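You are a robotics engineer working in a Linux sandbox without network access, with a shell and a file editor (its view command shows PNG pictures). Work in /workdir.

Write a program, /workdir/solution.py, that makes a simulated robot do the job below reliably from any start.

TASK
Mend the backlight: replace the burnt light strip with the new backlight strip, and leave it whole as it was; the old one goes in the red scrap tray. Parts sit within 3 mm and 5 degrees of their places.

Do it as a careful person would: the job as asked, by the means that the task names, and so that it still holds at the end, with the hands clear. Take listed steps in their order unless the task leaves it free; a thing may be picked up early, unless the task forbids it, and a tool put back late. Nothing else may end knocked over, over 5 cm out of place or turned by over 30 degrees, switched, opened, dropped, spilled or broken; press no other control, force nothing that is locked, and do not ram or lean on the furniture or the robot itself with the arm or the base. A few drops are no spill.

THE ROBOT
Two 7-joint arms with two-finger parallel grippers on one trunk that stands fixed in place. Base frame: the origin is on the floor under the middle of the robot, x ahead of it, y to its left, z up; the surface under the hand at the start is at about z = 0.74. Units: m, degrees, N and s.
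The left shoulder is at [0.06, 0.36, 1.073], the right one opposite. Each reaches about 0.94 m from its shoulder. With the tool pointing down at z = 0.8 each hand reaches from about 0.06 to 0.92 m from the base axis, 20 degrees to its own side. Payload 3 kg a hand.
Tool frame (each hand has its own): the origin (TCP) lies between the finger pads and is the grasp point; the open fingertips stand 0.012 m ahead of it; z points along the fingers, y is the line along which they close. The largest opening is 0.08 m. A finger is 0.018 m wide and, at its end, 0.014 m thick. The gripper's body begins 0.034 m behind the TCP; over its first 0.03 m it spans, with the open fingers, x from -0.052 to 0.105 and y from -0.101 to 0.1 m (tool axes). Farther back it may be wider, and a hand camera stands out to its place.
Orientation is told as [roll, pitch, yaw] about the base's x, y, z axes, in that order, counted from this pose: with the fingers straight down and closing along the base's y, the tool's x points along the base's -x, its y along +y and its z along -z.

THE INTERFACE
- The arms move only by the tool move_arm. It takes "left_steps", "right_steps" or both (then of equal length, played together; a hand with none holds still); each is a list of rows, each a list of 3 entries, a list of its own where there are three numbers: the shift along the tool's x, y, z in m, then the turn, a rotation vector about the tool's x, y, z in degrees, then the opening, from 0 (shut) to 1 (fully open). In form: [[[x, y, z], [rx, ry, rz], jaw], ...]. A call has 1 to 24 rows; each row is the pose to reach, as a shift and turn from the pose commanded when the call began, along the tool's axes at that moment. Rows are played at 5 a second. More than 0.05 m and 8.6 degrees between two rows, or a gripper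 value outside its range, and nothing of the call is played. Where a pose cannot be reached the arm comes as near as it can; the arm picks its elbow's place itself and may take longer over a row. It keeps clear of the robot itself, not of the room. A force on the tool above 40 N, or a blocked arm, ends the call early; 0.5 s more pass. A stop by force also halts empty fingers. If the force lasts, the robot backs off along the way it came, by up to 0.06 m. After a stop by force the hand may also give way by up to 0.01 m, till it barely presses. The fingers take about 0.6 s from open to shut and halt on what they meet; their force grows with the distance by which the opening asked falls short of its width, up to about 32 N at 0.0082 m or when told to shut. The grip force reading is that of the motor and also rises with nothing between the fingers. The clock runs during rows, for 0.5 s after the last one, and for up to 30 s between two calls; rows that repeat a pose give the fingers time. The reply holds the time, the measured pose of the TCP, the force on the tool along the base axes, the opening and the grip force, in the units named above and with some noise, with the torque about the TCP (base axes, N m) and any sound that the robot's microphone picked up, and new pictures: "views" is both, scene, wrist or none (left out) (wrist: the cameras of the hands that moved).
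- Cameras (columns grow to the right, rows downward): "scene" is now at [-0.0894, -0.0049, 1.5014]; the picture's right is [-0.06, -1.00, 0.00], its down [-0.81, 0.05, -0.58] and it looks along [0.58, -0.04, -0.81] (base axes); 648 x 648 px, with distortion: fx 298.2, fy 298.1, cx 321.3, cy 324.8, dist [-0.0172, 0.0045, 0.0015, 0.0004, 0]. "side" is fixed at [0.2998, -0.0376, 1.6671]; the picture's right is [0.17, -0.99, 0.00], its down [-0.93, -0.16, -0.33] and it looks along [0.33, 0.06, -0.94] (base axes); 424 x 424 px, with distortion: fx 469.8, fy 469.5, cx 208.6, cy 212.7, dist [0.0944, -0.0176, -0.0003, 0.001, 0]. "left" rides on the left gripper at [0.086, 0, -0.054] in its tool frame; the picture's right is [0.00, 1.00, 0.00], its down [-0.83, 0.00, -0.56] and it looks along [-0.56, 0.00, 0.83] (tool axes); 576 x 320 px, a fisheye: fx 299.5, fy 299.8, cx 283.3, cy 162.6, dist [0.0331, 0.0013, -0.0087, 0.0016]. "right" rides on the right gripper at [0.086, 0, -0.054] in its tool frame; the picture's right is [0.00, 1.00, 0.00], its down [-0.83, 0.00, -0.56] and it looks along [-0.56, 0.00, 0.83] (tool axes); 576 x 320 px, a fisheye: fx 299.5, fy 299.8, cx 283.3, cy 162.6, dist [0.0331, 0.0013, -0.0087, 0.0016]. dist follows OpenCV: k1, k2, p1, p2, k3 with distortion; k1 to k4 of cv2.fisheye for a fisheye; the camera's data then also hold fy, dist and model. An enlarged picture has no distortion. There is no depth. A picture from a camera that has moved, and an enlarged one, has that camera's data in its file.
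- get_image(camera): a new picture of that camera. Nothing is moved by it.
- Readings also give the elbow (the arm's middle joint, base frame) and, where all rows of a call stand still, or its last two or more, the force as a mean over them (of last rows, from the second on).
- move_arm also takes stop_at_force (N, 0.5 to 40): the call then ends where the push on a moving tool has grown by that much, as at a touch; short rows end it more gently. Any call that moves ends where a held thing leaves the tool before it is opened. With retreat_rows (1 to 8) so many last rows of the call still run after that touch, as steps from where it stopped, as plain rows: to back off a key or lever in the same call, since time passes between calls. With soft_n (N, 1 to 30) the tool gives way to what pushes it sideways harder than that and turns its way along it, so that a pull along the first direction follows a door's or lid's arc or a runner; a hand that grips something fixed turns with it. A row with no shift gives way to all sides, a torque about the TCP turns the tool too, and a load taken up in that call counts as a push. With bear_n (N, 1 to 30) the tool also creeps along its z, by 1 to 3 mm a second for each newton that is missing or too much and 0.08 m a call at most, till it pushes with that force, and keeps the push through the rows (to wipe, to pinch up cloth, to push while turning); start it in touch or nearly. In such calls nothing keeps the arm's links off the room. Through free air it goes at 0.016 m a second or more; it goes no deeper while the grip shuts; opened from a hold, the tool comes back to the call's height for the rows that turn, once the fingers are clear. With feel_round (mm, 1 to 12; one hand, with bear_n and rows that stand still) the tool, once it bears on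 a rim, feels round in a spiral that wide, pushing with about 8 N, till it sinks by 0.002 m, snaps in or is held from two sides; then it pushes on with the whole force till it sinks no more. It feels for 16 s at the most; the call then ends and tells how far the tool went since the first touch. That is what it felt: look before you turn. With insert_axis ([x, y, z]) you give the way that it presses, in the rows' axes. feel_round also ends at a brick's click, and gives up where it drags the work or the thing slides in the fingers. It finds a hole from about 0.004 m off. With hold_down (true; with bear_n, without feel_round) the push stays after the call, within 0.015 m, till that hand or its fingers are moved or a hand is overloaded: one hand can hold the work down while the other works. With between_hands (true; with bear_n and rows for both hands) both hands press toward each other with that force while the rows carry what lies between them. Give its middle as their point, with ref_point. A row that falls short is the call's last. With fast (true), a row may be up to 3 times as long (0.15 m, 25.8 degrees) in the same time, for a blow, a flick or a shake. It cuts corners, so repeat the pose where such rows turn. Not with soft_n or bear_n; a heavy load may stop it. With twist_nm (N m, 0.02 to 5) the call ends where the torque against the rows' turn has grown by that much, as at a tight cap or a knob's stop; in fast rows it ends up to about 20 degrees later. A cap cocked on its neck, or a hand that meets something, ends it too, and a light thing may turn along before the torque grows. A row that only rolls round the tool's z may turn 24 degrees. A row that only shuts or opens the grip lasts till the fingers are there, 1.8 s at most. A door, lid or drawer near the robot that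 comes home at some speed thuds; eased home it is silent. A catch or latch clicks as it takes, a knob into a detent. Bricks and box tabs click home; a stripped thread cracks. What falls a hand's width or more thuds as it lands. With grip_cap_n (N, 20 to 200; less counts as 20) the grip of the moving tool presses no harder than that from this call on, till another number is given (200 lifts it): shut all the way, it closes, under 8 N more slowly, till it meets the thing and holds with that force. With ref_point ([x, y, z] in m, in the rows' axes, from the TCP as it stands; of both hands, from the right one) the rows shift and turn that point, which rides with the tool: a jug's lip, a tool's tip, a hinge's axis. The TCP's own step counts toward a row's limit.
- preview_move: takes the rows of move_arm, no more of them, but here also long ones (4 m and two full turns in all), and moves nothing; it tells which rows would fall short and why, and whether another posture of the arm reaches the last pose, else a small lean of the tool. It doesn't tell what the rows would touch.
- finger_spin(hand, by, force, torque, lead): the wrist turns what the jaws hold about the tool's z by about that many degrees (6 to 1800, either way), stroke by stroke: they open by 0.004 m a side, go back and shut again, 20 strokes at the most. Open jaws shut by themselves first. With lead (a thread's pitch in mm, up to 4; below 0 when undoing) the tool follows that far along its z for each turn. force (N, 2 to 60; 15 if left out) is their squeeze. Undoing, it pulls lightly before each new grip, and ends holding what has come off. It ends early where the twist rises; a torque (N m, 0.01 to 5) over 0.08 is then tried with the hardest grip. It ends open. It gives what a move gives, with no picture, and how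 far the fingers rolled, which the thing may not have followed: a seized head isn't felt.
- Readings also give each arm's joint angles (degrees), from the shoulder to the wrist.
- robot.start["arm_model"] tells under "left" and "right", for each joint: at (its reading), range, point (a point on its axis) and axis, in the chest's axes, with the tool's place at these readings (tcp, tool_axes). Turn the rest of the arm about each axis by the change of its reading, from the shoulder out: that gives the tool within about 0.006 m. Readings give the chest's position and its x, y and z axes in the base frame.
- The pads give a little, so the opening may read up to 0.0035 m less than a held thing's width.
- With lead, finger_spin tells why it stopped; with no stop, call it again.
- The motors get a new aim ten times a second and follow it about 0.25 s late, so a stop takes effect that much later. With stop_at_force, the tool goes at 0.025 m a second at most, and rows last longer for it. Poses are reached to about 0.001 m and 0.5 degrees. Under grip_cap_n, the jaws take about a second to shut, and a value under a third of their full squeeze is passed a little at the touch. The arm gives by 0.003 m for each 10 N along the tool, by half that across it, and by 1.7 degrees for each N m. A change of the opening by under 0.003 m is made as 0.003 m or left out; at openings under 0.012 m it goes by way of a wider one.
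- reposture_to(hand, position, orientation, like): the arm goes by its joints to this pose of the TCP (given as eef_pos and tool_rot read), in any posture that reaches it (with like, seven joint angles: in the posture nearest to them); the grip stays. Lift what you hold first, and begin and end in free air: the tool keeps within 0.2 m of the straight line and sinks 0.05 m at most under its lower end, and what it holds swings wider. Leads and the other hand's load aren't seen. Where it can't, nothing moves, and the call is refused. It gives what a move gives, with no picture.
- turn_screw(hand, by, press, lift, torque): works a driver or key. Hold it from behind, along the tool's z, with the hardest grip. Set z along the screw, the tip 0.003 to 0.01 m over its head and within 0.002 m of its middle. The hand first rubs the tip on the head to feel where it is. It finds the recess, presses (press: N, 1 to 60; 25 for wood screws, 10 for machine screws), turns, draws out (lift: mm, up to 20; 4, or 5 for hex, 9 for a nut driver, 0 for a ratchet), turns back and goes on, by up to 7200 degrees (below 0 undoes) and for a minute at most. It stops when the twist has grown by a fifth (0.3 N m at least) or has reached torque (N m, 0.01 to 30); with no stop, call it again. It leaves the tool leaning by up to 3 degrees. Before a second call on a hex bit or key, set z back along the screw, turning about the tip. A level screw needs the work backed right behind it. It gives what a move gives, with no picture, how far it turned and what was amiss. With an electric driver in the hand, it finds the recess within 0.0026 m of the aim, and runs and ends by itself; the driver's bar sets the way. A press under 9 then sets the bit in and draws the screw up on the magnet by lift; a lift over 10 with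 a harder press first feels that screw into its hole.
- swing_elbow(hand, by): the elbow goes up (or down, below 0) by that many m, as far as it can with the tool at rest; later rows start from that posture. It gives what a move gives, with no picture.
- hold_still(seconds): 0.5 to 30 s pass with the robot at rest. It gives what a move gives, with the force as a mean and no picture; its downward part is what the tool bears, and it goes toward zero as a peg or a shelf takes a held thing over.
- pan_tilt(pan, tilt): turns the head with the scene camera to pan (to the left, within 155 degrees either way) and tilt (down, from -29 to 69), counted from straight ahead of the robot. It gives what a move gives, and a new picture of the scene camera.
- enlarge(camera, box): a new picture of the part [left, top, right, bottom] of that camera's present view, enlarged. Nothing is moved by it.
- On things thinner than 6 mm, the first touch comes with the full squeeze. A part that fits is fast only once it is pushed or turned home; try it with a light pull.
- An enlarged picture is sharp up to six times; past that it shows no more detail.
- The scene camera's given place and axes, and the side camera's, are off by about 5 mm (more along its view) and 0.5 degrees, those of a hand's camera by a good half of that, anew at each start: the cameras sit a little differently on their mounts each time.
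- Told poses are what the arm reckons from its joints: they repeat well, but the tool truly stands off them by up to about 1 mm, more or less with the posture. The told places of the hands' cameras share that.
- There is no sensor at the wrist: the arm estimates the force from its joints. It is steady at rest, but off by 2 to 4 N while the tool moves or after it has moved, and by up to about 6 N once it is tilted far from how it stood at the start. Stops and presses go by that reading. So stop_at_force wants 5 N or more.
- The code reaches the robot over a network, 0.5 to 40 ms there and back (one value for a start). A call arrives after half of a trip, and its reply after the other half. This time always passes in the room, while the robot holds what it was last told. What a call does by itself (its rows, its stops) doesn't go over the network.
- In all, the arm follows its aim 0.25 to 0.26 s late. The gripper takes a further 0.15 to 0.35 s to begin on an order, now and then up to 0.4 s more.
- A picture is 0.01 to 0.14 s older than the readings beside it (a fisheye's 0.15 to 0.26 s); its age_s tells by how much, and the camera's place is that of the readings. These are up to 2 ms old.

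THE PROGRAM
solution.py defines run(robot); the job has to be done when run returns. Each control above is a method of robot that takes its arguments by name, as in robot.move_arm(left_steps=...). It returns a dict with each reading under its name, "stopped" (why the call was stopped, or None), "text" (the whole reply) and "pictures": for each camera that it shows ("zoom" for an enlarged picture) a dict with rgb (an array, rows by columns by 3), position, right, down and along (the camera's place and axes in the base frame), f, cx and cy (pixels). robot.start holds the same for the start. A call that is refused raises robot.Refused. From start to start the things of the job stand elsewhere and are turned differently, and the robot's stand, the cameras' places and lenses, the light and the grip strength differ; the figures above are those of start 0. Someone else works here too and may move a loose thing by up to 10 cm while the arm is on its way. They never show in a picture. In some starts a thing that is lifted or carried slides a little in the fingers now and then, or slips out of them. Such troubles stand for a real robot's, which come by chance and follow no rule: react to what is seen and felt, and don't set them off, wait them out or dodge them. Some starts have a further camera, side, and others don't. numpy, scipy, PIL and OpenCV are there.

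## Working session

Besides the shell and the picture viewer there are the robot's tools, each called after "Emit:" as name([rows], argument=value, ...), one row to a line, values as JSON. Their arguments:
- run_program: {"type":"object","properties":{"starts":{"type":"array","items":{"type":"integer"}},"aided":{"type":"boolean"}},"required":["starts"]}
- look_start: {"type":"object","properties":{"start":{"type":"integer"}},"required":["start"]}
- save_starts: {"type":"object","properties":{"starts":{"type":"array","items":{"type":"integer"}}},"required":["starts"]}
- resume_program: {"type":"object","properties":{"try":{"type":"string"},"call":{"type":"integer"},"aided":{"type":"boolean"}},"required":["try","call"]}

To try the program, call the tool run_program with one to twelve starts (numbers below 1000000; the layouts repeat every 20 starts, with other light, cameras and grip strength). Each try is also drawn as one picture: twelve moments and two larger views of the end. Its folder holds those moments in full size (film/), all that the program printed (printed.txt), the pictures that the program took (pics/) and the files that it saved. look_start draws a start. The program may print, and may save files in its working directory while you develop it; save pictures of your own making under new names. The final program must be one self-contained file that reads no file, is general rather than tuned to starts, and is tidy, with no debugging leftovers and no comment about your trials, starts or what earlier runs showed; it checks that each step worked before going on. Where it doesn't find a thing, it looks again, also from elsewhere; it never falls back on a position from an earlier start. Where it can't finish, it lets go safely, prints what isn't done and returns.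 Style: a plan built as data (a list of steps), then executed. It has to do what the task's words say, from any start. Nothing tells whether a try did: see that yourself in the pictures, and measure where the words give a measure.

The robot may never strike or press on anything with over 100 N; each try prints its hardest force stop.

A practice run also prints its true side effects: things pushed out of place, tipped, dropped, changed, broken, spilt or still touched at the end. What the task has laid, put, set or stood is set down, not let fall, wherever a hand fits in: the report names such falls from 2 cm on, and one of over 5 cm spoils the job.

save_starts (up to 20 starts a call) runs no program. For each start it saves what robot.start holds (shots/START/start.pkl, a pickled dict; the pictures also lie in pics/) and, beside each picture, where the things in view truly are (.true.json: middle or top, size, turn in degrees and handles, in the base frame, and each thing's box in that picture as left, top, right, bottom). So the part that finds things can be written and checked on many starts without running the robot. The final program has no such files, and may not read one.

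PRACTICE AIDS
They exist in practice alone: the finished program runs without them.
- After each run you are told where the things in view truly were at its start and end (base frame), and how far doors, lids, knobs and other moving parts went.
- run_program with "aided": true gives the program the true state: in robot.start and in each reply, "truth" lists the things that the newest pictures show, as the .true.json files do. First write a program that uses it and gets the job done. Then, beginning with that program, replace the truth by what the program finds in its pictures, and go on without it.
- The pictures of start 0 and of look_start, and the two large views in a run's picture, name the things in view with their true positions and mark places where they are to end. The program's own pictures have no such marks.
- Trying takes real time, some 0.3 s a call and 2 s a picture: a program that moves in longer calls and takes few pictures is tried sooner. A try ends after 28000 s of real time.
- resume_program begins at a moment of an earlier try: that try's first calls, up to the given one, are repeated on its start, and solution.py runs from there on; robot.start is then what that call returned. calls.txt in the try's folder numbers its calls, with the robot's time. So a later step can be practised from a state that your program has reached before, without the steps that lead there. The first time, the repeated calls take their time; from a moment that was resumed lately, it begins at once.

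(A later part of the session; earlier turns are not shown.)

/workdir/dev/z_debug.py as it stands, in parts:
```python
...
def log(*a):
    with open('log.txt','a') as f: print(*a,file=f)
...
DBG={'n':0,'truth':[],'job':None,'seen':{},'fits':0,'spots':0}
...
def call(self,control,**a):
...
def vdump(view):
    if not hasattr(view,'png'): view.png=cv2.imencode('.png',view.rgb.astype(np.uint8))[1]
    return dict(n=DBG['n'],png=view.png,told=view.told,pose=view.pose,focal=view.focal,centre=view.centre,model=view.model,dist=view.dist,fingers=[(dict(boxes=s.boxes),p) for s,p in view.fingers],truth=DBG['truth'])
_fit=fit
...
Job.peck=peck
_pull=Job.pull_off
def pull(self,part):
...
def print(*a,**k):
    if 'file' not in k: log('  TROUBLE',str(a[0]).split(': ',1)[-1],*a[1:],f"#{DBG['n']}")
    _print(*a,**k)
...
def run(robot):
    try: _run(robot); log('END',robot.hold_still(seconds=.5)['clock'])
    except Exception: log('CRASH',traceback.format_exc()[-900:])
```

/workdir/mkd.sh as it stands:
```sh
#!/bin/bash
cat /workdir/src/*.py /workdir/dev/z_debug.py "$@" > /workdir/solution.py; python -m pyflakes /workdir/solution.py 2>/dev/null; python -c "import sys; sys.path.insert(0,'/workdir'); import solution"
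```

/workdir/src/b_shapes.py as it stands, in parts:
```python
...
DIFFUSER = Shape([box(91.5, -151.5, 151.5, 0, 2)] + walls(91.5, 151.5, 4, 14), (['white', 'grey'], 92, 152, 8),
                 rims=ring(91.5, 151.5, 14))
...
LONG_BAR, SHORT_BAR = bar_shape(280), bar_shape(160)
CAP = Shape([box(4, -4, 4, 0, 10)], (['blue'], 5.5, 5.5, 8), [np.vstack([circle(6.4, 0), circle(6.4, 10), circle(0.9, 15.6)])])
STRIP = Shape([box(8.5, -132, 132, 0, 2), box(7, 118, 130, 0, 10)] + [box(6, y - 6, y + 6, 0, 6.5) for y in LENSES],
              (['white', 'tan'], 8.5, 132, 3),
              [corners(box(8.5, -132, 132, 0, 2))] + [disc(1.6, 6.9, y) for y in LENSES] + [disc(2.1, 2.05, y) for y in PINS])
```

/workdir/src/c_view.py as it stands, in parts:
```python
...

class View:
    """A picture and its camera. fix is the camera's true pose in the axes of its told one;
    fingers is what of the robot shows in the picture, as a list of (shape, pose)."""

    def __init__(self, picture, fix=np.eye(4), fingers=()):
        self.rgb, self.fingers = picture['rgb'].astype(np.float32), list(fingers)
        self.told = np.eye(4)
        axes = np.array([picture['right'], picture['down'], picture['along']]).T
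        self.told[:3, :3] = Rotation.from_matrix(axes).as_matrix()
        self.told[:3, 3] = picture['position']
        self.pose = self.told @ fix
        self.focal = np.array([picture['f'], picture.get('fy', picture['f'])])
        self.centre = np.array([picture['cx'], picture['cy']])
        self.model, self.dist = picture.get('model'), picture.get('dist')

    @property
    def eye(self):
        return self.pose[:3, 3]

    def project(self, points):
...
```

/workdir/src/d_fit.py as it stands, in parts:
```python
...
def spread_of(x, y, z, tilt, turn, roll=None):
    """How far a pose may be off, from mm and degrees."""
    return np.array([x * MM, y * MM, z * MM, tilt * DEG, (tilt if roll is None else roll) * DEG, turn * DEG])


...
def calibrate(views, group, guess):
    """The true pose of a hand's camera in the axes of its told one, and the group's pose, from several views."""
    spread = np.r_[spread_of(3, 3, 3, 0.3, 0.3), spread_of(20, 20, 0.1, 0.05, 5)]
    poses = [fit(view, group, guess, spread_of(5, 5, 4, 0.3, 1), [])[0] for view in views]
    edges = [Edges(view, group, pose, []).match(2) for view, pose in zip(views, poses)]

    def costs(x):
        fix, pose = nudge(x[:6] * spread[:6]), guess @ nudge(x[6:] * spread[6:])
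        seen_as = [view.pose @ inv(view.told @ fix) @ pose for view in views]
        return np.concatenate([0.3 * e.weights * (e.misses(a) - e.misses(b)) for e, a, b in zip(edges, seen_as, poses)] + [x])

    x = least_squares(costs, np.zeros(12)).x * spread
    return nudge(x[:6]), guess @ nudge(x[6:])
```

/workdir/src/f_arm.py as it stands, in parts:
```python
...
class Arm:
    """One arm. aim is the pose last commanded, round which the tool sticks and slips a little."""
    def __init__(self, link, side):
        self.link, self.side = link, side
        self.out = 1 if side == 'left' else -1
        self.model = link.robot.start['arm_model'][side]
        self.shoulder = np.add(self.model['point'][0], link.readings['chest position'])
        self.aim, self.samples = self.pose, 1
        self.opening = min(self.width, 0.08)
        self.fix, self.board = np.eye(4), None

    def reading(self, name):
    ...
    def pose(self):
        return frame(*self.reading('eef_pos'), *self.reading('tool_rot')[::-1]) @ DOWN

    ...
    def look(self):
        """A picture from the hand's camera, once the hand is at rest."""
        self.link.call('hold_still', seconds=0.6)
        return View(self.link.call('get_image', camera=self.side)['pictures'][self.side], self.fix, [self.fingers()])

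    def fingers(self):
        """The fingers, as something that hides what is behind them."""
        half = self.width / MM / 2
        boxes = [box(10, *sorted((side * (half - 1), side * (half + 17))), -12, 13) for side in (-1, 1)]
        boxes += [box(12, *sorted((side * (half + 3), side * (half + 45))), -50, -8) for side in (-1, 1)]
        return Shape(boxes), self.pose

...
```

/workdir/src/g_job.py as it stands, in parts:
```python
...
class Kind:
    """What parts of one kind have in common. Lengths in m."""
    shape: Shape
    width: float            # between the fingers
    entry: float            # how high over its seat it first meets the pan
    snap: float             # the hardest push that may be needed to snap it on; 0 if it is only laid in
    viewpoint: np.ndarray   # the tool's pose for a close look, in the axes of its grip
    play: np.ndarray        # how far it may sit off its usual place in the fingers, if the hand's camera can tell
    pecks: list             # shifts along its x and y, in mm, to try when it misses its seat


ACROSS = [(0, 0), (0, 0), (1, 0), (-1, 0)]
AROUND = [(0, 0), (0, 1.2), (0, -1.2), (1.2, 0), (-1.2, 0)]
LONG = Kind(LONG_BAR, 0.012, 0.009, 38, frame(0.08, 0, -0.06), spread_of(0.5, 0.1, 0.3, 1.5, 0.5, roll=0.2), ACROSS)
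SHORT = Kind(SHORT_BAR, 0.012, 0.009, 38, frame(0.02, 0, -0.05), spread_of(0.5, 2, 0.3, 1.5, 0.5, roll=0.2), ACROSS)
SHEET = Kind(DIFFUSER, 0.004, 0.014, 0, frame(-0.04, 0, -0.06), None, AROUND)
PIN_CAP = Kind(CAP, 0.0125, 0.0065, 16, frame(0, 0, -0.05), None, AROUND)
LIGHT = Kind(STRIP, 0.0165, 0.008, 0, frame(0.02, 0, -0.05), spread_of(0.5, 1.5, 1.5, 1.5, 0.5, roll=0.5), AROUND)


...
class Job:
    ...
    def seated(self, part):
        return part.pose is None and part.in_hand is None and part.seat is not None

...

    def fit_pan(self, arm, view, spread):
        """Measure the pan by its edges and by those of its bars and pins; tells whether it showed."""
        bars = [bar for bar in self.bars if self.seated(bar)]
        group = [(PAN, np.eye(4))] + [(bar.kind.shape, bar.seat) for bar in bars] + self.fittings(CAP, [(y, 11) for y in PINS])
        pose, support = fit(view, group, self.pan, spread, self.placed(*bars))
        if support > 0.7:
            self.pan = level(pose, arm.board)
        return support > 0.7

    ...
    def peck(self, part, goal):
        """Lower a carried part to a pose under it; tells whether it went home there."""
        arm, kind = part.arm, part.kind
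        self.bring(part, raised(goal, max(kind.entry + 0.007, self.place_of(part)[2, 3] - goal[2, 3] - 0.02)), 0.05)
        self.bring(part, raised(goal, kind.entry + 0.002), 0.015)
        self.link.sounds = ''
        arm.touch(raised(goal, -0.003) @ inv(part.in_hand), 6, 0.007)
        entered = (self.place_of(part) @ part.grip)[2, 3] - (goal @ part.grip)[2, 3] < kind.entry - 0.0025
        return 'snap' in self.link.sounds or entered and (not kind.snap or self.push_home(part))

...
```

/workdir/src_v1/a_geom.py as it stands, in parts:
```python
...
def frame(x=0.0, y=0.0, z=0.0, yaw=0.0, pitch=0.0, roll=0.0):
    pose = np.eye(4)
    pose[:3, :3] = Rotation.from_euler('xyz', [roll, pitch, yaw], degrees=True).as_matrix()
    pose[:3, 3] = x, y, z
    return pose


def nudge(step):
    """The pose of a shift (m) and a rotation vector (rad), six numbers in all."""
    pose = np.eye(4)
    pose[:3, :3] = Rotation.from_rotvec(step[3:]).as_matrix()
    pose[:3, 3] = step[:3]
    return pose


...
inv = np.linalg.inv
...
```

```bash
cd /workdir && cp -r src src_v2 && python - <<'EOF'
import re
def sub(f,a,b,n=1):
    s=open(f).read(); assert s.count(a)>=1,(f,a); assert n!=1 or s.count(a)==1,(f,a,s.count(a)); open(f,'w').write(s.replace(a,b))
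sub('src/c_view.py','''class View:
    """A picture and its camera. fix is the camera's true pose in the axes of its told one;
    fingers is what of the robot shows in the picture, as a list of (shape, pose)."""

    def __init__(self, picture, fix=np.eye(4), fingers=()):
        self.rgb, self.fingers = picture['rgb'].astype(np.float32), list(fingers)
        self.told = np.eye(4)
        axes = np.array([picture['right'], picture['down'], picture['along']]).T
        self.told[:3, :3] = Rotation.from_matrix(axes).as_matrix()
        self.told[:3, 3] = picture['position']
        self.pose = self.told @ fix
''','''def camera_frame(picture, origin):
    """The pose with the axes of a picture's camera and this origin."""
    axes = Rotation.from_matrix(np.transpose([picture['right'], picture['down'], picture['along']]))
    return nudge(np.r_[origin, axes.as_rotvec()])


class View:
    """A picture and its camera, at the told pose unless a better one is known.

    fingers is what of the robot shows in the picture, as a list of (shape, pose)."""

    def __init__(self, picture, pose=None, fingers=()):
        self.rgb, self.fingers = picture['rgb'].astype(np.float32), list(fingers)
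        self.pose = camera_frame(picture, picture['position']) if pose is None else pose
''')
sub('src/d_fit.py','''"""The true pose of a hand's camera in the axes of its told one, and the group's pose, from several views."""''','''"""The true pose of a hand's camera in the axes of its supposed one, and the group's pose, from several views."""''')
sub('src/d_fit.py','''seen_as = [view.pose @ inv(view.told @ fix) @ pose for view in views]''','''seen_as = [view.pose @ inv(view.pose @ fix) @ pose for view in views]''')
sub('src/f_arm.py','''        self.fix, self.board = np.eye(4), None
''','''        picture = link.robot.start['pictures'][side]
        self.mount = inv(camera_frame(picture, self.pose[:3, 3])) @ View(picture).pose
        self.fix, self.board = np.eye(4), None
''')
sub('src/f_arm.py','''        """A picture from the hand's camera, once the hand is at rest."""
        self.link.call('hold_still', seconds=0.6)
        return View(self.link.call('get_image', camera=self.side)['pictures'][self.side], self.fix, [self.fingers()])
''','''        """A picture from the hand's camera, once the hand is at rest.

        The camera's place is reckoned from the tool's, so that a steady error of that reading cancels out."""
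        self.link.call('hold_still', seconds=0.6)
        picture = self.link.call('get_image', camera=self.side)['pictures'][self.side]
        return View(picture, camera_frame(picture, self.pose[:3, 3]) @ self.mount @ self.fix, [self.fingers()])
''')
sub('src/g_job.py','''    entry: float            # how high over its seat it first meets the pan
''','''    entry: float            # how high over its seat it stays if it misses
    inside: float           # the height under which it has found its way in
''')
sub('src/g_job.py','''LONG = Kind(LONG_BAR, 0.012, 0.009, 38, frame(0.08, 0, -0.06), spread_of(0.5, 0.1, 0.3, 1.5, 0.5, roll=0.2), ACROSS)
SHORT = Kind(SHORT_BAR, 0.012, 0.009, 38, frame(0.02, 0, -0.05), spread_of(0.5, 2, 0.3, 1.5, 0.5, roll=0.2), ACROSS)
SHEET = Kind(DIFFUSER, 0.004, 0.014, 0, frame(-0.04, 0, -0.06), None, AROUND)
PIN_CAP = Kind(CAP, 0.0125, 0.0065, 16, frame(0, 0, -0.05), None, AROUND)
LIGHT = Kind(STRIP, 0.0165, 0.008, 0, frame(0.02, 0, -0.05), spread_of(0.5, 1.5, 1.5, 1.5, 0.5, roll=0.5), AROUND)
''','''LONG = Kind(LONG_BAR, 0.012, 0.009, 0.0065, 38, frame(0.08, 0, -0.06), spread_of(0.5, 0.1, 0.3, 1.5, 0.5, 0.2), ACROSS)
SHORT = Kind(SHORT_BAR, 0.012, 0.009, 0.0065, 38, frame(0.02, 0, -0.05), spread_of(0.5, 2, 0.3, 1.5, 0.5, 0.2), ACROSS)
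SHEET = Kind(DIFFUSER, 0.004, 0.014, 0.003, 0, frame(-0.04, 0, -0.06), None, AROUND)
PIN_CAP = Kind(CAP, 0.0125, 0.0065, 0.0053, 16, frame(0, 0, -0.05), None, AROUND)
LIGHT = Kind(STRIP, 0.0165, 0.008, 0.003, 0, frame(0.02, 0, -0.05), spread_of(0.8, 1.5, 1.5, 1.5, 0.5, 0.5), AROUND)
''')
sub('src/g_job.py','''< kind.entry - 0.0025''','''< kind.inside''')
sub('src/g_job.py','''    def fit_pan(self, arm, view, spread):
        """Measure the pan by its edges and by those of its bars and pins; tells whether it showed."""
        bars = [bar for bar in self.bars if self.seated(bar)]
''','''    def fit_pan(self, arm, view, spread):
        """Measure the pan by its edges, its pins and, from high enough, its bars; tells whether it showed."""
        bars = [bar for bar in self.bars if self.seated(bar) and view.eye[2] > self.board + 0.15]
''')
sub('dev/z_debug.py','told=view.told,','told=view.pose,')
sub('dev/z_debug.py',"_pull=Job.pull_off","""_swing=Arm.swing
def swing(self,goal):
    _swing(self,goal); DBG.setdefault('sw'+self.side,[]).append((self.pose-goal)[:3,3]*1e3)
Arm.swing=swing
_pull=Job.pull_off""")
sub('dev/z_debug.py',"log('END',robot.hold_still(seconds=.5)['clock'])","log('END',robot.hold_still(seconds=.5)['clock'],[(np.round(np.mean(DBG[k],0),2),np.round(np.std(DBG[k],0),2)) for k in ('swleft','swright')])")
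EOF
./mkd.sh; python - <<'EOF'
import pickle,numpy as np
for s in (0,1,2,3):
    d=pickle.load(open(f'/workdir/shots/{s}/start.pkl','rb'))
    print(s,list(d['pictures']),d['pictures']['left']['position'],d['left_eef_pos'],d['pictures']['left']['right'])
EOF
cat lg.py; python lg.py 24 4 | head -60
```

```text
0 ['scene', 'right', 'left', 'side'] [0.4884 0.2302 1.0818] [0.5753, 0.2311, 1.0265] [-2.5e-03  1.0e+00  7.0e-04]
1 ['scene', 'right', 'left', 'side'] [0.4602 0.2289 1.0566] [0.5466, 0.228, 1.0017] [-3.e-04  1.e+00  2.e-04]
2 ['scene', 'right', 'left', 'side'] [0.5479 0.2435 1.1275] [0.6347, 0.243, 1.0727] [ 1.0e-04  1.0e+00 -1.1e-03]
3 ['scene', 'right', 'left', 'side'] [0.4398 0.2318 1.0705] [0.5267, 0.2326, 1.0155] [ 8.e-04  1.e+00 -4.e-04]
"""lg.py RUN [starts] : one short line per step"""
import sys,glob,re
run=int(sys.argv[1]); ds=[d for d in sorted(glob.glob(f'runs/{run:03d}_*')) if len(sys.argv)<3 or d.split('start')[1] in sys.argv[2:]]
for d in ds:
    print('#####',d); out=''
    for l in open(d+'/log.txt'):
        l=l.rstrip()
        if l.startswith('=='):
            w=l.split(); out+=' | '+{'set_aside':'-','put_in':'+'}.get(w[1],w[1][:5]+' ')+''.join(x[0] for x in w[2:-2])
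        elif m:=re.search(r'PULL.*max (\d+) last.*\((-?\d+), (-?\d+), (-?[\d.]+)\), \(',l): out+=f' {m[1]}/{m[3]}N'
        elif m:=re.match(r'  touch \[(\S+) (\S+) (\S+)',l): out+=f' t{m[3]}'
        elif 'TROUBLE' in l or 'MOVED' in l or 'CRASH' in l or 'REFUSED' in l or 'ROW' in l or 'GUESSES' in l: out+=' <'+re.sub(' +',' ',l.strip().replace('TROUBLE ','').replace('the ',''))[:70]+' '+''.join(re.findall(r'#\d+$',l)[:len(l)>80])+'>'
        elif m:=re.search(r'(#\d+).*heard: (?!pop|snap)([^|]*)',l): out+=f' <{m[1]} {m[2][:40]}>'
        elif m:=re.search(r'(#\d+).*\((\w)\w+ hand\).*passed its',l): out+=f' <{m[1]} 40N{m[2]}>'
        elif m:=re.search(r'(#\d+).*(left the tool|out of reach)',l): out+=f' <{m[1]} {m[2]}>'
        elif l.startswith('END'): out+=' '+l
    print(out)
##### runs/024_start4
 | surve  | calib r | calib l | find_  | -rrb 9/9N | -lrb 14/15N | -nrb 18/20N | -frb 9/10N | -d | find_  <ROW 0 > | -lsp 8/11N | -rsp 8/10N | scrap bs | again bs <GUESSES burnt strip [([-31, 335, 4], 90), ([-31, 334, 4], 90), ([-31,  > <#353 40Nl> | +ns t5.5 t7.9 t7.7 t-0.4 | +rsp <right support pin is not where it was. #428 > <GUESSES right support pin [([-88, -311, 0], 1), ([-88, -311, 0], 1)] > t4.1 t4.2 t6.4 t3.9 | +lsp t3.2 | +d t-0.1 | +frb t1.5 | +nrb t1.9 | +lrb t1.7 | skew  | +rrb t1.5 <#689 40Nr> t0.9 | finis  END 876.5
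```

Emit:
run_program(starts=[0,2,4,5,8,10,11,13,15,16], aided=true)

```text
start 0: the program ran to its end; ended at 759 s after 599 calls; force stops 1, the hardest at 40 N; side effects: none; picture: runs/025_start0/film.png
truly, at the start (base frame, m): new backlight strip middle [0.617, 0.085, 0.763], turned 0.0 degrees; framed diffuser middle [0.647, -0.14, 0.782], turned -90.0 degrees; long rim bar middle [0.556, -0.14, 0.786], turned -90.0 degrees; long rim bar middle [0.738, -0.14, 0.786], turned -90.0 degrees; short rim bar middle [0.647, 0.012, 0.786], turned -90.0 degrees; short rim bar middle [0.647, -0.291, 0.786], turned -90.0 degrees; backlight scrap top [0.617, 0.195, 0.752], turned -90.0 degrees; red scrap tray middle [0.617, 0.195, 0.759], turned -90.0 degrees; repair board middle [0.617, -0.17, 0.749], turned -90.0 degrees; backlight pan middle [0.647, -0.14, 0.768], turned -90.0 degrees; yellow cloth middle [0.82, 0.434, 0.76], its own corners [[0.727, 0.504, 0.741], [0.762, 0.402, 0.741], [0.882, 0.339, 0.741], [0.813, 0.52, 0.758]], 22% lying open
truly, at the end (base frame, m): new backlight strip middle [0.647, -0.141, 0.762], turned -90.0 degrees; framed diffuser middle [0.648, -0.141, 0.782], turned -90.0 degrees; long rim bar middle [0.556, -0.141, 0.786], turned -90.0 degrees; long rim bar middle [0.739, -0.141, 0.786], turned -90.0 degrees; short rim bar middle [0.648, 0.01, 0.786], turned -90.0 degrees; short rim bar middle [0.647, -0.293, 0.786], turned -90.0 degrees; burnt light strip middle [0.616, 0.193, 0.757], turned 0.0 degrees; backlight scrap top [0.617, 0.195, 0.752], turned -90.0 degrees; red scrap tray middle [0.617, 0.195, 0.759], turned -90.0 degrees; white lead plug middle [0.746, -0.693, 0.752], turned 0.0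 degrees; repair board middle [0.617, -0.17, 0.749], turned -90.0 degrees; grey lead plug middle [0.734, -0.753, 0.752], turned -2.0 degrees; yellow cloth middle [0.82, 0.434, 0.76], its own corners [[0.727, 0.504, 0.741], [0.762, 0.402, 0.741], [0.882, 0.339, 0.741], [0.813, 0.52, 0.758]], 22% lying open; backlight pan middle [0.648, -0.141, 0.768], turned -90.0 degrees; blue lead plug middle [0.704, -0.808, 0.752], turned -4.0 degrees; leaflet middle [0.908, -0.096, 0.873], turned -92.0 degrees

start 2: the program ran to its end; ended at 756 s after 586 calls; force stops 1, the hardest at 40 N; side effects: none; picture: runs/025_start2/film.png
truly, at the start (base frame, m): new backlight strip middle [0.467, 0.185, 0.763], turned 0.0 degrees; framed diffuser middle [0.497, -0.04, 0.782], turned -90.0 degrees; long rim bar middle [0.406, -0.04, 0.786], turned -90.0 degrees; long rim bar middle [0.588, -0.04, 0.786], turned -90.0 degrees; short rim bar middle [0.497, 0.111, 0.786], turned -90.0 degrees; short rim bar middle [0.497, -0.191, 0.786], turned -90.0 degrees; backlight scrap top [0.467, 0.295, 0.752], turned -90.0 degrees; leaflet middle [0.756, -0.128, 0.873], turned -88.0 degrees; red scrap tray middle [0.467, 0.295, 0.759], turned -90.0 degrees; backlight pan middle [0.497, -0.04, 0.768], turned -90.0 degrees; repair board middle [0.467, -0.07, 0.749], turned -90.0 degrees; yellow cloth middle [0.67, 0.534, 0.76], its own corners [[0.577, 0.603, 0.741], [0.612, 0.502, 0.741], [0.733, 0.439, 0.741], [0.663, 0.62, 0.758]], 22% lying open
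truly, at the end (base frame, m): new backlight strip middle [0.497, -0.042, 0.762], turned -90.0 degrees; framed diffuser middle [0.497, -0.042, 0.782], turned -90.0 degrees; long rim bar middle [0.406, -0.042, 0.786], turned -90.0 degrees; long rim bar middle [0.589, -0.041, 0.786], turned -90.0 degrees; short rim bar middle [0.497, 0.109, 0.786], turned -90.0 degrees; short rim bar middle [0.499, -0.193, 0.786], turned -89.0 degrees; burnt light strip middle [0.468, 0.291, 0.757], turned 0.0 degrees; backlight scrap top [0.467, 0.295, 0.752], turned -90.0 degrees; red scrap tray middle [0.467, 0.295, 0.759], turned -90.0 degrees; white lead plug middle [0.596, -0.593, 0.752], turned 0.0 degrees; repair board middle [0.467, -0.07, 0.749], turned -90.0 degrees; grey lead plug middle [0.583, -0.653, 0.752], turned -2.0 degrees; yellow cloth middle [0.67, 0.534, 0.76], its own corners [[0.577, 0.603, 0.741], [0.612, 0.502, 0.741], [0.733, 0.439, 0.741], [0.663, 0.62, 0.758]], 22% lying open; backlight pan middle [0.498, -0.042, 0.768], turned -90.0 degrees; leaflet middle [0.756, -0.128, 0.873], turned -88.0 degrees; blue lead plug middle [0.553, -0.708, 0.752], turned -4.0 degrees

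start 4: the program ran to its end; ended at 747 s after 572 calls; force stops 0; side effects: none; picture: runs/025_start4/film.png
truly, at the start (base frame, m): new backlight strip middle [0.517, 0.085, 0.763], turned 0.0 degrees; framed diffuser middle [0.547, -0.14, 0.782], turned -90.0 degrees; long rim bar middle [0.456, -0.14, 0.786], turned -90.0 degrees; long rim bar middle [0.638, -0.14, 0.786], turned -90.0 degrees; short rim bar middle [0.547, 0.011, 0.786], turned -90.0 degrees; short rim bar middle [0.547, -0.291, 0.786], turned -90.0 degrees; backlight scrap top [0.517, 0.195, 0.752], turned -90.0 degrees; red scrap tray middle [0.517, 0.195, 0.759], turned -90.0 degrees; backlight pan middle [0.547, -0.14, 0.768], turned -90.0 degrees; repair board middle [0.517, -0.17, 0.749], turned -90.0 degrees; leaflet middle [0.824, -0.093, 0.873], turned -90.0 degrees; yellow cloth middle [0.72, 0.434, 0.76], its own corners [[0.627, 0.503, 0.741], [0.662, 0.402, 0.741], [0.783, 0.339, 0.741], [0.713, 0.52, 0.758]], 22% lying open
truly, at the end (base frame, m): new backlight strip middle [0.547, -0.14, 0.762], turned -90.0 degrees; framed diffuser middle [0.546, -0.14, 0.782], turned -90.0 degrees; long rim bar middle [0.455, -0.141, 0.786], turned -90.0 degrees; long rim bar middle [0.638, -0.14, 0.786], turned -90.0 degrees; short rim bar middle [0.546, 0.011, 0.786], turned -90.0 degrees; short rim bar middle [0.547, -0.292, 0.786], turned -90.0 degrees; burnt light strip middle [0.517, 0.192, 0.757], turned 0.0 degrees; backlight scrap top [0.517, 0.194, 0.752], turned -90.0 degrees; red scrap tray middle [0.517, 0.194, 0.759], turned -90.0 degrees; white lead plug middle [0.646, -0.693, 0.752], turned 0.0 degrees; repair board middle [0.517, -0.17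, 0.749], turned -90.0 degrees; grey lead plug middle [0.633, -0.753, 0.752], turned -2.0 degrees; backlight pan middle [0.546, -0.14, 0.768], turned -90.0 degrees; yellow cloth middle [0.72, 0.434, 0.76], its own corners [[0.627, 0.503, 0.741], [0.662, 0.402, 0.741], [0.783, 0.339, 0.741], [0.713, 0.52, 0.758]], 22% lying open; blue lead plug middle [0.603, -0.808, 0.752], turned -4.0 degrees; lead board middle [0.74, -0.748, 0.744], turned -90.0 degrees

start 5: the program ran to its end; ended at 808 s after 612 calls; force stops 1, the hardest at 40 N; side effects: none; picture: runs/025_start5/film.png
truly, at the start (base frame, m): new backlight strip middle [0.517, 0.085, 0.763], turned 0.0 degrees; framed diffuser middle [0.547, -0.14, 0.782], turned -90.0 degrees; long rim bar middle [0.456, -0.14, 0.786], turned -90.0 degrees; long rim bar middle [0.638, -0.14, 0.786], turned -90.0 degrees; short rim bar middle [0.547, 0.011, 0.786], turned -90.0 degrees; short rim bar middle [0.547, -0.291, 0.786], turned -90.0 degrees; backlight scrap top [0.517, 0.195, 0.752], turned -90.0 degrees; repair board middle [0.517, -0.17, 0.749], turned -90.0 degrees; red scrap tray middle [0.517, 0.195, 0.759], turned -90.0 degrees; backlight pan middle [0.547, -0.14, 0.768], turned -90.0 degrees; leaflet middle [0.811, -0.156, 0.873], turned -90.0 degrees
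truly, at the end (base frame, m): new backlight strip middle [0.549, -0.142, 0.762], turned -90.0 degrees; framed diffuser middle [0.549, -0.142, 0.782], turned -90.0 degrees; long rim bar middle [0.458, -0.141, 0.786], turned -90.0 degrees; long rim bar middle [0.64, -0.142, 0.786], turned -90.0 degrees; short rim bar middle [0.55, 0.009, 0.786], turned -90.0 degrees; short rim bar middle [0.548, -0.293, 0.786], turned -90.0 degrees; burnt light strip middle [0.519, 0.193, 0.757], turned 0.0 degrees; backlight scrap top [0.517, 0.195, 0.752], turned -90.0 degrees; red scrap tray middle [0.517, 0.195, 0.759], turned -90.0 degrees; white lead plug middle [0.646, -0.693, 0.752], turned 0.0 degrees; repair board middle [0.517, -0.17, 0.749], turned -90.0 degrees; grey lead plug middle [0.634, -0.753, 0.752], turned -2.0 degrees; yellow cloth middle [0.72, 0.434, 0.76], its own corners [[0.627, 0.504, 0.741], [0.662, 0.402, 0.741], [0.782, 0.339, 0.741], [0.713, 0.52, 0.758]], 22% lying open; backlight pan middle [0.549, -0.142, 0.768], turned -90.0 degrees; blue lead plug middle [0.604, -0.808, 0.752], turned -4.0 degrees; lead board middle [0.74, -0.748, 0.744], turned -90.0 degrees
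Could not put in the far rim bar: the pan is not where it was.

start 8: the program ran to its end; ended at 633 s after 480 calls; force stops 0; side effects: none; picture: runs/025_start8/film.png
truly, at the start (base frame, m): new backlight strip middle [0.517, 0.085, 0.763], turned 0.0 degrees; framed diffuser middle [0.547, -0.14, 0.782], turned -90.0 degrees; long rim bar middle [0.456, -0.14, 0.786], turned -90.0 degrees; long rim bar middle [0.638, -0.14, 0.786], turned -90.0 degrees; short rim bar middle [0.547, 0.011, 0.786], turned -90.0 degrees; short rim bar middle [0.547, -0.291, 0.786], turned -90.0 degrees; backlight scrap top [0.517, 0.195, 0.752], turned -90.0 degrees; repair board middle [0.517, -0.17, 0.749], turned -90.0 degrees; backlight pan middle [0.547, -0.14, 0.768], turned -90.0 degrees; red scrap tray middle [0.517, 0.195, 0.759], turned -90.0 degrees; leaflet middle [0.835, -0.169, 0.873], turned -99.0 degrees; yellow cloth middle [0.72, 0.434, 0.76], its own corners [[0.627, 0.504, 0.741], [0.662, 0.402, 0.741], [0.782, 0.339, 0.741], [0.713, 0.52, 0.758]], 22% lying open
truly, at the end (base frame, m): backlight strip middle [0.492, -0.141, 0.762], turned -90.0 degrees; backlight strip middle [0.602, -0.141, 0.762], turned -90.0 degrees; new backlight strip middle [0.547, -0.141, 0.762], turned -90.0 degrees; framed diffuser middle [0.588, -0.48, 0.755], turned -90.0 degrees; blue support pin middle [0.492, -0.063, 0.767], turned -90.0 degrees; blue support pin middle [0.492, -0.167, 0.767], turned -90.0 degrees; blue support pin middle [0.365, 0.02, 0.756], turned -90.0 degrees; blue support pin middle [0.451, -0.461, 0.756], turned -86.0 degrees; blue support pin middle [0.602, -0.063, 0.767], turned -90.0 degrees; blue support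 pin middle [0.602, -0.167, 0.767], turned -90.0 degrees; long rim bar middle [0.403, -0.279, 0.754], turned -90.0 degrees; long rim bar middle [0.365, -0.17, 0.754], turned -90.0 degrees; short rim bar middle [0.402, -0.05, 0.754], turned 180.0 degrees; short rim bar middle [0.421, -0.529, 0.754], turned 0.0 degrees; burnt light strip middle [0.519, 0.193, 0.757], turned 0.0 degrees; backlight scrap top [0.517, 0.195, 0.752], turned -90.0 degrees
Could not take off the left rim bar: stopped in row 12 (left hand): the held thing left the tool; the commanded pose is now the measured one.
Could not put in the right support pin: the right support pin is not where it was.
Could not put in the right support pin: something is in the way of gripping the right support pin.
Could not put in the right support pin: something is in the way of gripping the right support pin.
Could not put in the right support pin: something is in the way of gripping the right support pin.
Could not put in the right support pin: something is in the way of gripping the right support pin.
Could not put in the right support pin: something is in the way of gripping the right support pin.
Not done: put in the right support pin; put in the left support pin; put in the diffuser; put in the far rim bar; put in the near rim bar; put in the left rim bar; put in the right rim bar; look the backlight over

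start 10: the program ran to its end; ended at 784 s after 604 calls; force stops 1, the hardest at 42 N; side effects: none; picture: runs/025_start10/film.png
truly, at the start (base frame, m): new backlight strip middle [0.517, 0.135, 0.763], turned 0.0 degrees; framed diffuser middle [0.547, -0.09, 0.782], turned -90.0 degrees; long rim bar middle [0.456, -0.09, 0.786], turned -90.0 degrees; long rim bar middle [0.638, -0.09, 0.786], turned -90.0 degrees; short rim bar middle [0.547, 0.061, 0.786], turned -90.0 degrees; short rim bar middle [0.547, -0.241, 0.786], turned -90.0 degrees; backlight scrap top [0.517, 0.245, 0.752], turned -90.0 degrees; repair board middle [0.517, -0.12, 0.749], turned -90.0 degrees; red scrap tray middle [0.517, 0.245, 0.759], turned -90.0 degrees; backlight pan middle [0.547, -0.09, 0.768], turned -90.0 degrees; yellow cloth middle [0.72, 0.484, 0.76], its own corners [[0.627, 0.553, 0.741], [0.662, 0.452, 0.741], [0.783, 0.389, 0.741], [0.713, 0.57, 0.758]], 22% lying open; leaflet middle [0.812, -0.171, 0.873], turned -86.0 degrees
truly, at the end (base frame, m): new backlight strip middle [0.549, -0.092, 0.762], turned -90.0 degrees; framed diffuser middle [0.549, -0.092, 0.782], turned -90.0 degrees; long rim bar middle [0.458, -0.092, 0.786], turned -90.0 degrees; long rim bar middle [0.64, -0.092, 0.786], turned -90.0 degrees; short rim bar middle [0.549, 0.059, 0.786], turned -90.0 degrees; short rim bar middle [0.549, -0.243, 0.786], turned -90.0 degrees; burnt light strip middle [0.519, 0.244, 0.757], turned 0.0 degrees; backlight scrap top [0.517, 0.245, 0.752], turned -90.0 degrees; red scrap tray middle [0.517, 0.245, 0.759], turned -90.0 degrees; white lead plug middle [0.646, -0.643, 0.752], turned 0.0 degrees; repair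 board middle [0.517, -0.12, 0.749], turned -90.0 degrees; grey lead plug middle [0.633, -0.703, 0.752], turned -2.0 degrees; yellow cloth middle [0.72, 0.484, 0.76], its own corners [[0.627, 0.553, 0.741], [0.662, 0.452, 0.741], [0.783, 0.389, 0.741], [0.713, 0.57, 0.758]], 22% lying open; white lead middle [0.74, -0.643, 0.751]; backlight pan middle [0.549, -0.092, 0.768], turned -90.0 degrees; leaflet middle [0.812, -0.171, 0.873], turned -86.0 degrees

start 11: the program ran to its end; ended at 446 s after 310 calls; force stops 0; side effects: backlight pan was pushed out of place; picture: runs/025_start11/film.png
truly, at the start (base frame, m): new backlight strip middle [0.617, 0.135, 0.763], turned 0.0 degrees; framed diffuser middle [0.647, -0.09, 0.782], turned -90.0 degrees; long rim bar middle [0.556, -0.09, 0.786], turned -90.0 degrees; long rim bar middle [0.738, -0.09, 0.786], turned -90.0 degrees; short rim bar middle [0.647, 0.061, 0.786], turned -90.0 degrees; short rim bar middle [0.647, -0.241, 0.786], turned -90.0 degrees; backlight scrap top [0.617, 0.245, 0.752], turned -90.0 degrees; repair board middle [0.617, -0.12, 0.749], turned -90.0 degrees; red scrap tray middle [0.617, 0.245, 0.759], turned -90.0 degrees; backlight pan middle [0.647, -0.09, 0.768], turned -90.0 degrees
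truly, at the end (base frame, m): new backlight strip middle [0.617, 0.135, 0.763], turned 0.0 degrees; framed diffuser middle [0.687, -0.421, 0.789], turned -90.0 degrees; long rim bar middle [0.503, -0.229, 0.754], turned -90.0 degrees; long rim bar middle [0.465, -0.12, 0.754], turned -90.0 degrees; short rim bar middle [0.503, 0.0, 0.754], turned -180.0 degrees; short rim bar middle [0.521, -0.479, 0.754], turned 0.0 degrees; backlight scrap top [0.617, 0.245, 0.752], turned -90.0 degrees; backlight pan middle [0.687, -0.417, 0.768], turned -90.0 degrees; repair board middle [0.617, -0.12, 0.749], turned -90.0 degrees; white lead plug middle [0.746, -0.643, 0.752], turned 0.0 degrees; grey lead plug middle [0.733, -0.703, 0.752], turned -2.0 degrees; white lead middle [0.84, -0.643, 0.751]; leaflet middle [0.931, -0.121, 0.873], turned -85.0 degrees; lead board middle [0.84, -0.698, 0.744], turned -90.0 degrees; grey lead middle [0.84, -0.703, 0.751]; white lead plug middle [0.934, -0.643, 0.752], turned 179.0 degrees
Could not take off the diffuser: stopped in row 3 (right hand): the held thing left the tool; the commanded pose is now the measured one.
Could not find the burnt strip: no strip looks burnt.
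Could not find the burnt strip: no strip looks burnt.
Could not find the burnt strip: no strip looks burnt.
Could not find the burnt strip: no strip looks burnt.
Could not find the burnt strip: no strip looks burnt.
Could not find the burnt strip: no strip looks burnt.
Not done: find the burnt strip; take off the left support pin; take off the right support pin; scrap the burnt strip; put in the new strip; put in the right support pin; put in the left support pin; put in the diffuser; put in the far rim bar; put in the near rim bar; put in the left rim bar; put in the right rim bar; look the backlight over

start 13: the program ran to its end; ended at 790 s after 619 calls; force stops 2, the hardest at 40 N; side effects: none; picture: runs/025_start13/film.png
truly, at the start (base frame, m): new backlight strip middle [0.517, 0.085, 0.763], turned 0.0 degrees; framed diffuser middle [0.547, -0.14, 0.782], turned -90.0 degrees; long rim bar middle [0.456, -0.14, 0.786], turned -90.0 degrees; long rim bar middle [0.638, -0.14, 0.786], turned -90.0 degrees; short rim bar middle [0.547, 0.011, 0.786], turned -90.0 degrees; short rim bar middle [0.547, -0.291, 0.786], turned -90.0 degrees; backlight scrap top [0.517, 0.195, 0.752], turned -90.0 degrees; red scrap tray middle [0.517, 0.195, 0.759], turned -90.0 degrees; repair board middle [0.517, -0.17, 0.749], turned -90.0 degrees; backlight pan middle [0.547, -0.14, 0.768], turned -90.0 degrees; yellow cloth middle [0.72, 0.434, 0.76], its own corners [[0.627, 0.503, 0.741], [0.662, 0.402, 0.741], [0.783, 0.339, 0.741], [0.713, 0.52, 0.758]], 22% lying open; leaflet middle [0.827, -0.112, 0.873], turned -81.0 degrees
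truly, at the end (base frame, m): new backlight strip middle [0.549, -0.14, 0.762], turned -90.0 degrees; framed diffuser middle [0.549, -0.14, 0.782], turned -90.0 degrees; long rim bar middle [0.458, -0.14, 0.786], turned -90.0 degrees; long rim bar middle [0.64, -0.14, 0.786], turned -90.0 degrees; short rim bar middle [0.549, 0.011, 0.786], turned -90.0 degrees; short rim bar middle [0.549, -0.291, 0.786], turned -90.0 degrees; burnt light strip middle [0.519, 0.194, 0.757], turned 0.0 degrees; backlight scrap top [0.517, 0.195, 0.752], turned -90.0 degrees; red scrap tray middle [0.517, 0.195, 0.759], turned -90.0 degrees; white lead plug middle [0.646, -0.693, 0.752], turned 0.0 degrees; repair board middle [0.517, -0.17, 0.749], turned -90.0 degrees; grey lead plug middle [0.633, -0.753, 0.752], turned -2.0 degrees; yellow cloth middle [0.72, 0.434, 0.76], its own corners [[0.627, 0.503, 0.741], [0.662, 0.402, 0.741], [0.783, 0.339, 0.741], [0.713, 0.52, 0.758]], 22% lying open; backlight pan middle [0.549, -0.14, 0.768], turned -90.0 degrees; white lead middle [0.74, -0.693, 0.751]; lead board middle [0.74, -0.748, 0.744], turned -90.0 degrees
Could not put in the right support pin: the right support pin is not where it was.

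start 15: the program ran to its end; ended at 765 s after 591 calls; force stops 1, the hardest at 40 N; side effects: none; picture: runs/025_start15/film.png
truly, at the start (base frame, m): new backlight strip middle [0.467, 0.185, 0.763], turned 0.0 degrees; framed diffuser middle [0.497, -0.04, 0.782], turned -90.0 degrees; long rim bar middle [0.406, -0.04, 0.786], turned -90.0 degrees; long rim bar middle [0.588, -0.04, 0.786], turned -90.0 degrees; short rim bar middle [0.497, 0.111, 0.786], turned -90.0 degrees; short rim bar middle [0.497, -0.191, 0.786], turned -90.0 degrees; backlight scrap top [0.467, 0.295, 0.752], turned -90.0 degrees; red scrap tray middle [0.467, 0.295, 0.759], turned -90.0 degrees; yellow cloth middle [0.67, 0.534, 0.76], its own corners [[0.577, 0.603, 0.741], [0.612, 0.502, 0.741], [0.733, 0.439, 0.741], [0.663, 0.62, 0.758]], 22% lying open; leaflet middle [0.781, -0.105, 0.873], turned -81.0 degrees; backlight pan middle [0.497, -0.04, 0.768], turned -90.0 degrees; repair board middle [0.467, -0.07, 0.749], turned -90.0 degrees
truly, at the end (base frame, m): new backlight strip middle [0.496, -0.04, 0.762], turned -90.0 degrees; framed diffuser middle [0.496, -0.04, 0.782], turned -90.0 degrees; long rim bar middle [0.405, -0.04, 0.786], turned -90.0 degrees; long rim bar middle [0.587, -0.04, 0.786], turned -90.0 degrees; short rim bar middle [0.496, 0.111, 0.786], turned -90.0 degrees; short rim bar middle [0.496, -0.191, 0.786], turned -90.0 degrees; burnt light strip middle [0.468, 0.293, 0.757], turned 0.0 degrees; backlight scrap top [0.467, 0.294, 0.752], turned -90.0 degrees; red scrap tray middle [0.467, 0.294, 0.759], turned -90.0 degrees; white lead plug middle [0.596, -0.593, 0.752], turned 0.0 degrees; repair board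 middle [0.467, -0.07, 0.749], turned -90.0 degrees; grey lead plug middle [0.583, -0.653, 0.752], turned -2.0 degrees; yellow cloth middle [0.67, 0.534, 0.76], its own corners [[0.577, 0.603, 0.741], [0.612, 0.502, 0.741], [0.733, 0.439, 0.741], [0.663, 0.62, 0.758]], 22% lying open; backlight pan middle [0.496, -0.04, 0.768], turned -90.0 degrees; white lead middle [0.69, -0.593, 0.751]; blue lead plug middle [0.553, -0.708, 0.752], turned -4.0 degrees

start 16: the program ran to its end; ended at 809 s after 609 calls; force stops 5, the hardest at 47 N; side effects: none; picture: runs/025_start16/film.png
truly, at the start (base frame, m): new backlight strip middle [0.567, 0.085, 0.763], turned 0.0 degrees; framed diffuser middle [0.597, -0.14, 0.782], turned -90.0 degrees; long rim bar middle [0.506, -0.14, 0.786], turned -90.0 degrees; long rim bar middle [0.688, -0.14, 0.786], turned -90.0 degrees; short rim bar middle [0.597, 0.011, 0.786], turned -90.0 degrees; short rim bar middle [0.597, -0.291, 0.786], turned -90.0 degrees; backlight scrap top [0.567, 0.195, 0.752], turned -90.0 degrees; repair board middle [0.567, -0.17, 0.749], turned -90.0 degrees; red scrap tray middle [0.567, 0.195, 0.759], turned -90.0 degrees; backlight pan middle [0.597, -0.14, 0.768], turned -90.0 degrees; leaflet middle [0.859, -0.193, 0.873], turned -94.0 degrees; yellow cloth middle [0.77, 0.434, 0.76], its own corners [[0.677, 0.503, 0.741], [0.712, 0.402, 0.741], [0.833, 0.339, 0.741], [0.763, 0.52, 0.758]], 22% lying open
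truly, at the end (base frame, m): new backlight strip middle [0.599, -0.14, 0.762], turned -90.0 degrees; framed diffuser middle [0.599, -0.14, 0.782], turned -90.0 degrees; long rim bar middle [0.508, -0.14, 0.786], turned -90.0 degrees; long rim bar middle [0.69, -0.141, 0.786], turned -90.0 degrees; short rim bar middle [0.479, -0.035, 0.754], turned -179.0 degrees; short rim bar middle [0.473, -0.53, 0.754], turned 0.0 degrees; burnt light strip middle [0.567, 0.193, 0.757], turned 0.0 degrees; backlight scrap top [0.567, 0.195, 0.752], turned -90.0 degrees; backlight pan middle [0.599, -0.14, 0.768], turned -90.0 degrees; repair board middle [0.567, -0.17, 0.749], turned -90.0 degrees; red scrap tray middle [0.567, 0.195, 0.759], turned -90.0 degrees; white lead plug middle [0.696, -0.693, 0.752], turned 0.0 degrees; grey lead plug middle [0.683, -0.753, 0.752], turned -2.0 degrees; blue lead plug middle [0.653, -0.808, 0.752], turned -4.0 degrees; leaflet middle [0.859, -0.193, 0.873], turned -94.0 degrees; lead board middle [0.79, -0.748, 0.744], turned -90.0 degrees
Could not put in the left rim bar: the left rim bar is not where it was.
Could not put in the left rim bar: stopped in row 1 (left hand): the force on the tool passed its limit at 40 N (the readings are from after the stop); the commanded pose is now the measured one.
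Could not put in the left rim bar: the left arm cannot reach.
Could not put in the left rim bar: the left arm cannot reach.
Could not put in the left rim bar: stopped in row 1 (left hand): the force on the tool passed its limit at 47 N (the readings are from after the stop); the commanded pose is now the measured one.
Could not put in the left rim bar: stopped in row 1 (left hand): the force on the tool passed its limit at 40 N (the readings are from after the stop); the commanded pose is now the measured one.
Not done: put in the left rim bar; put in the right rim bar; look the backlight over
```

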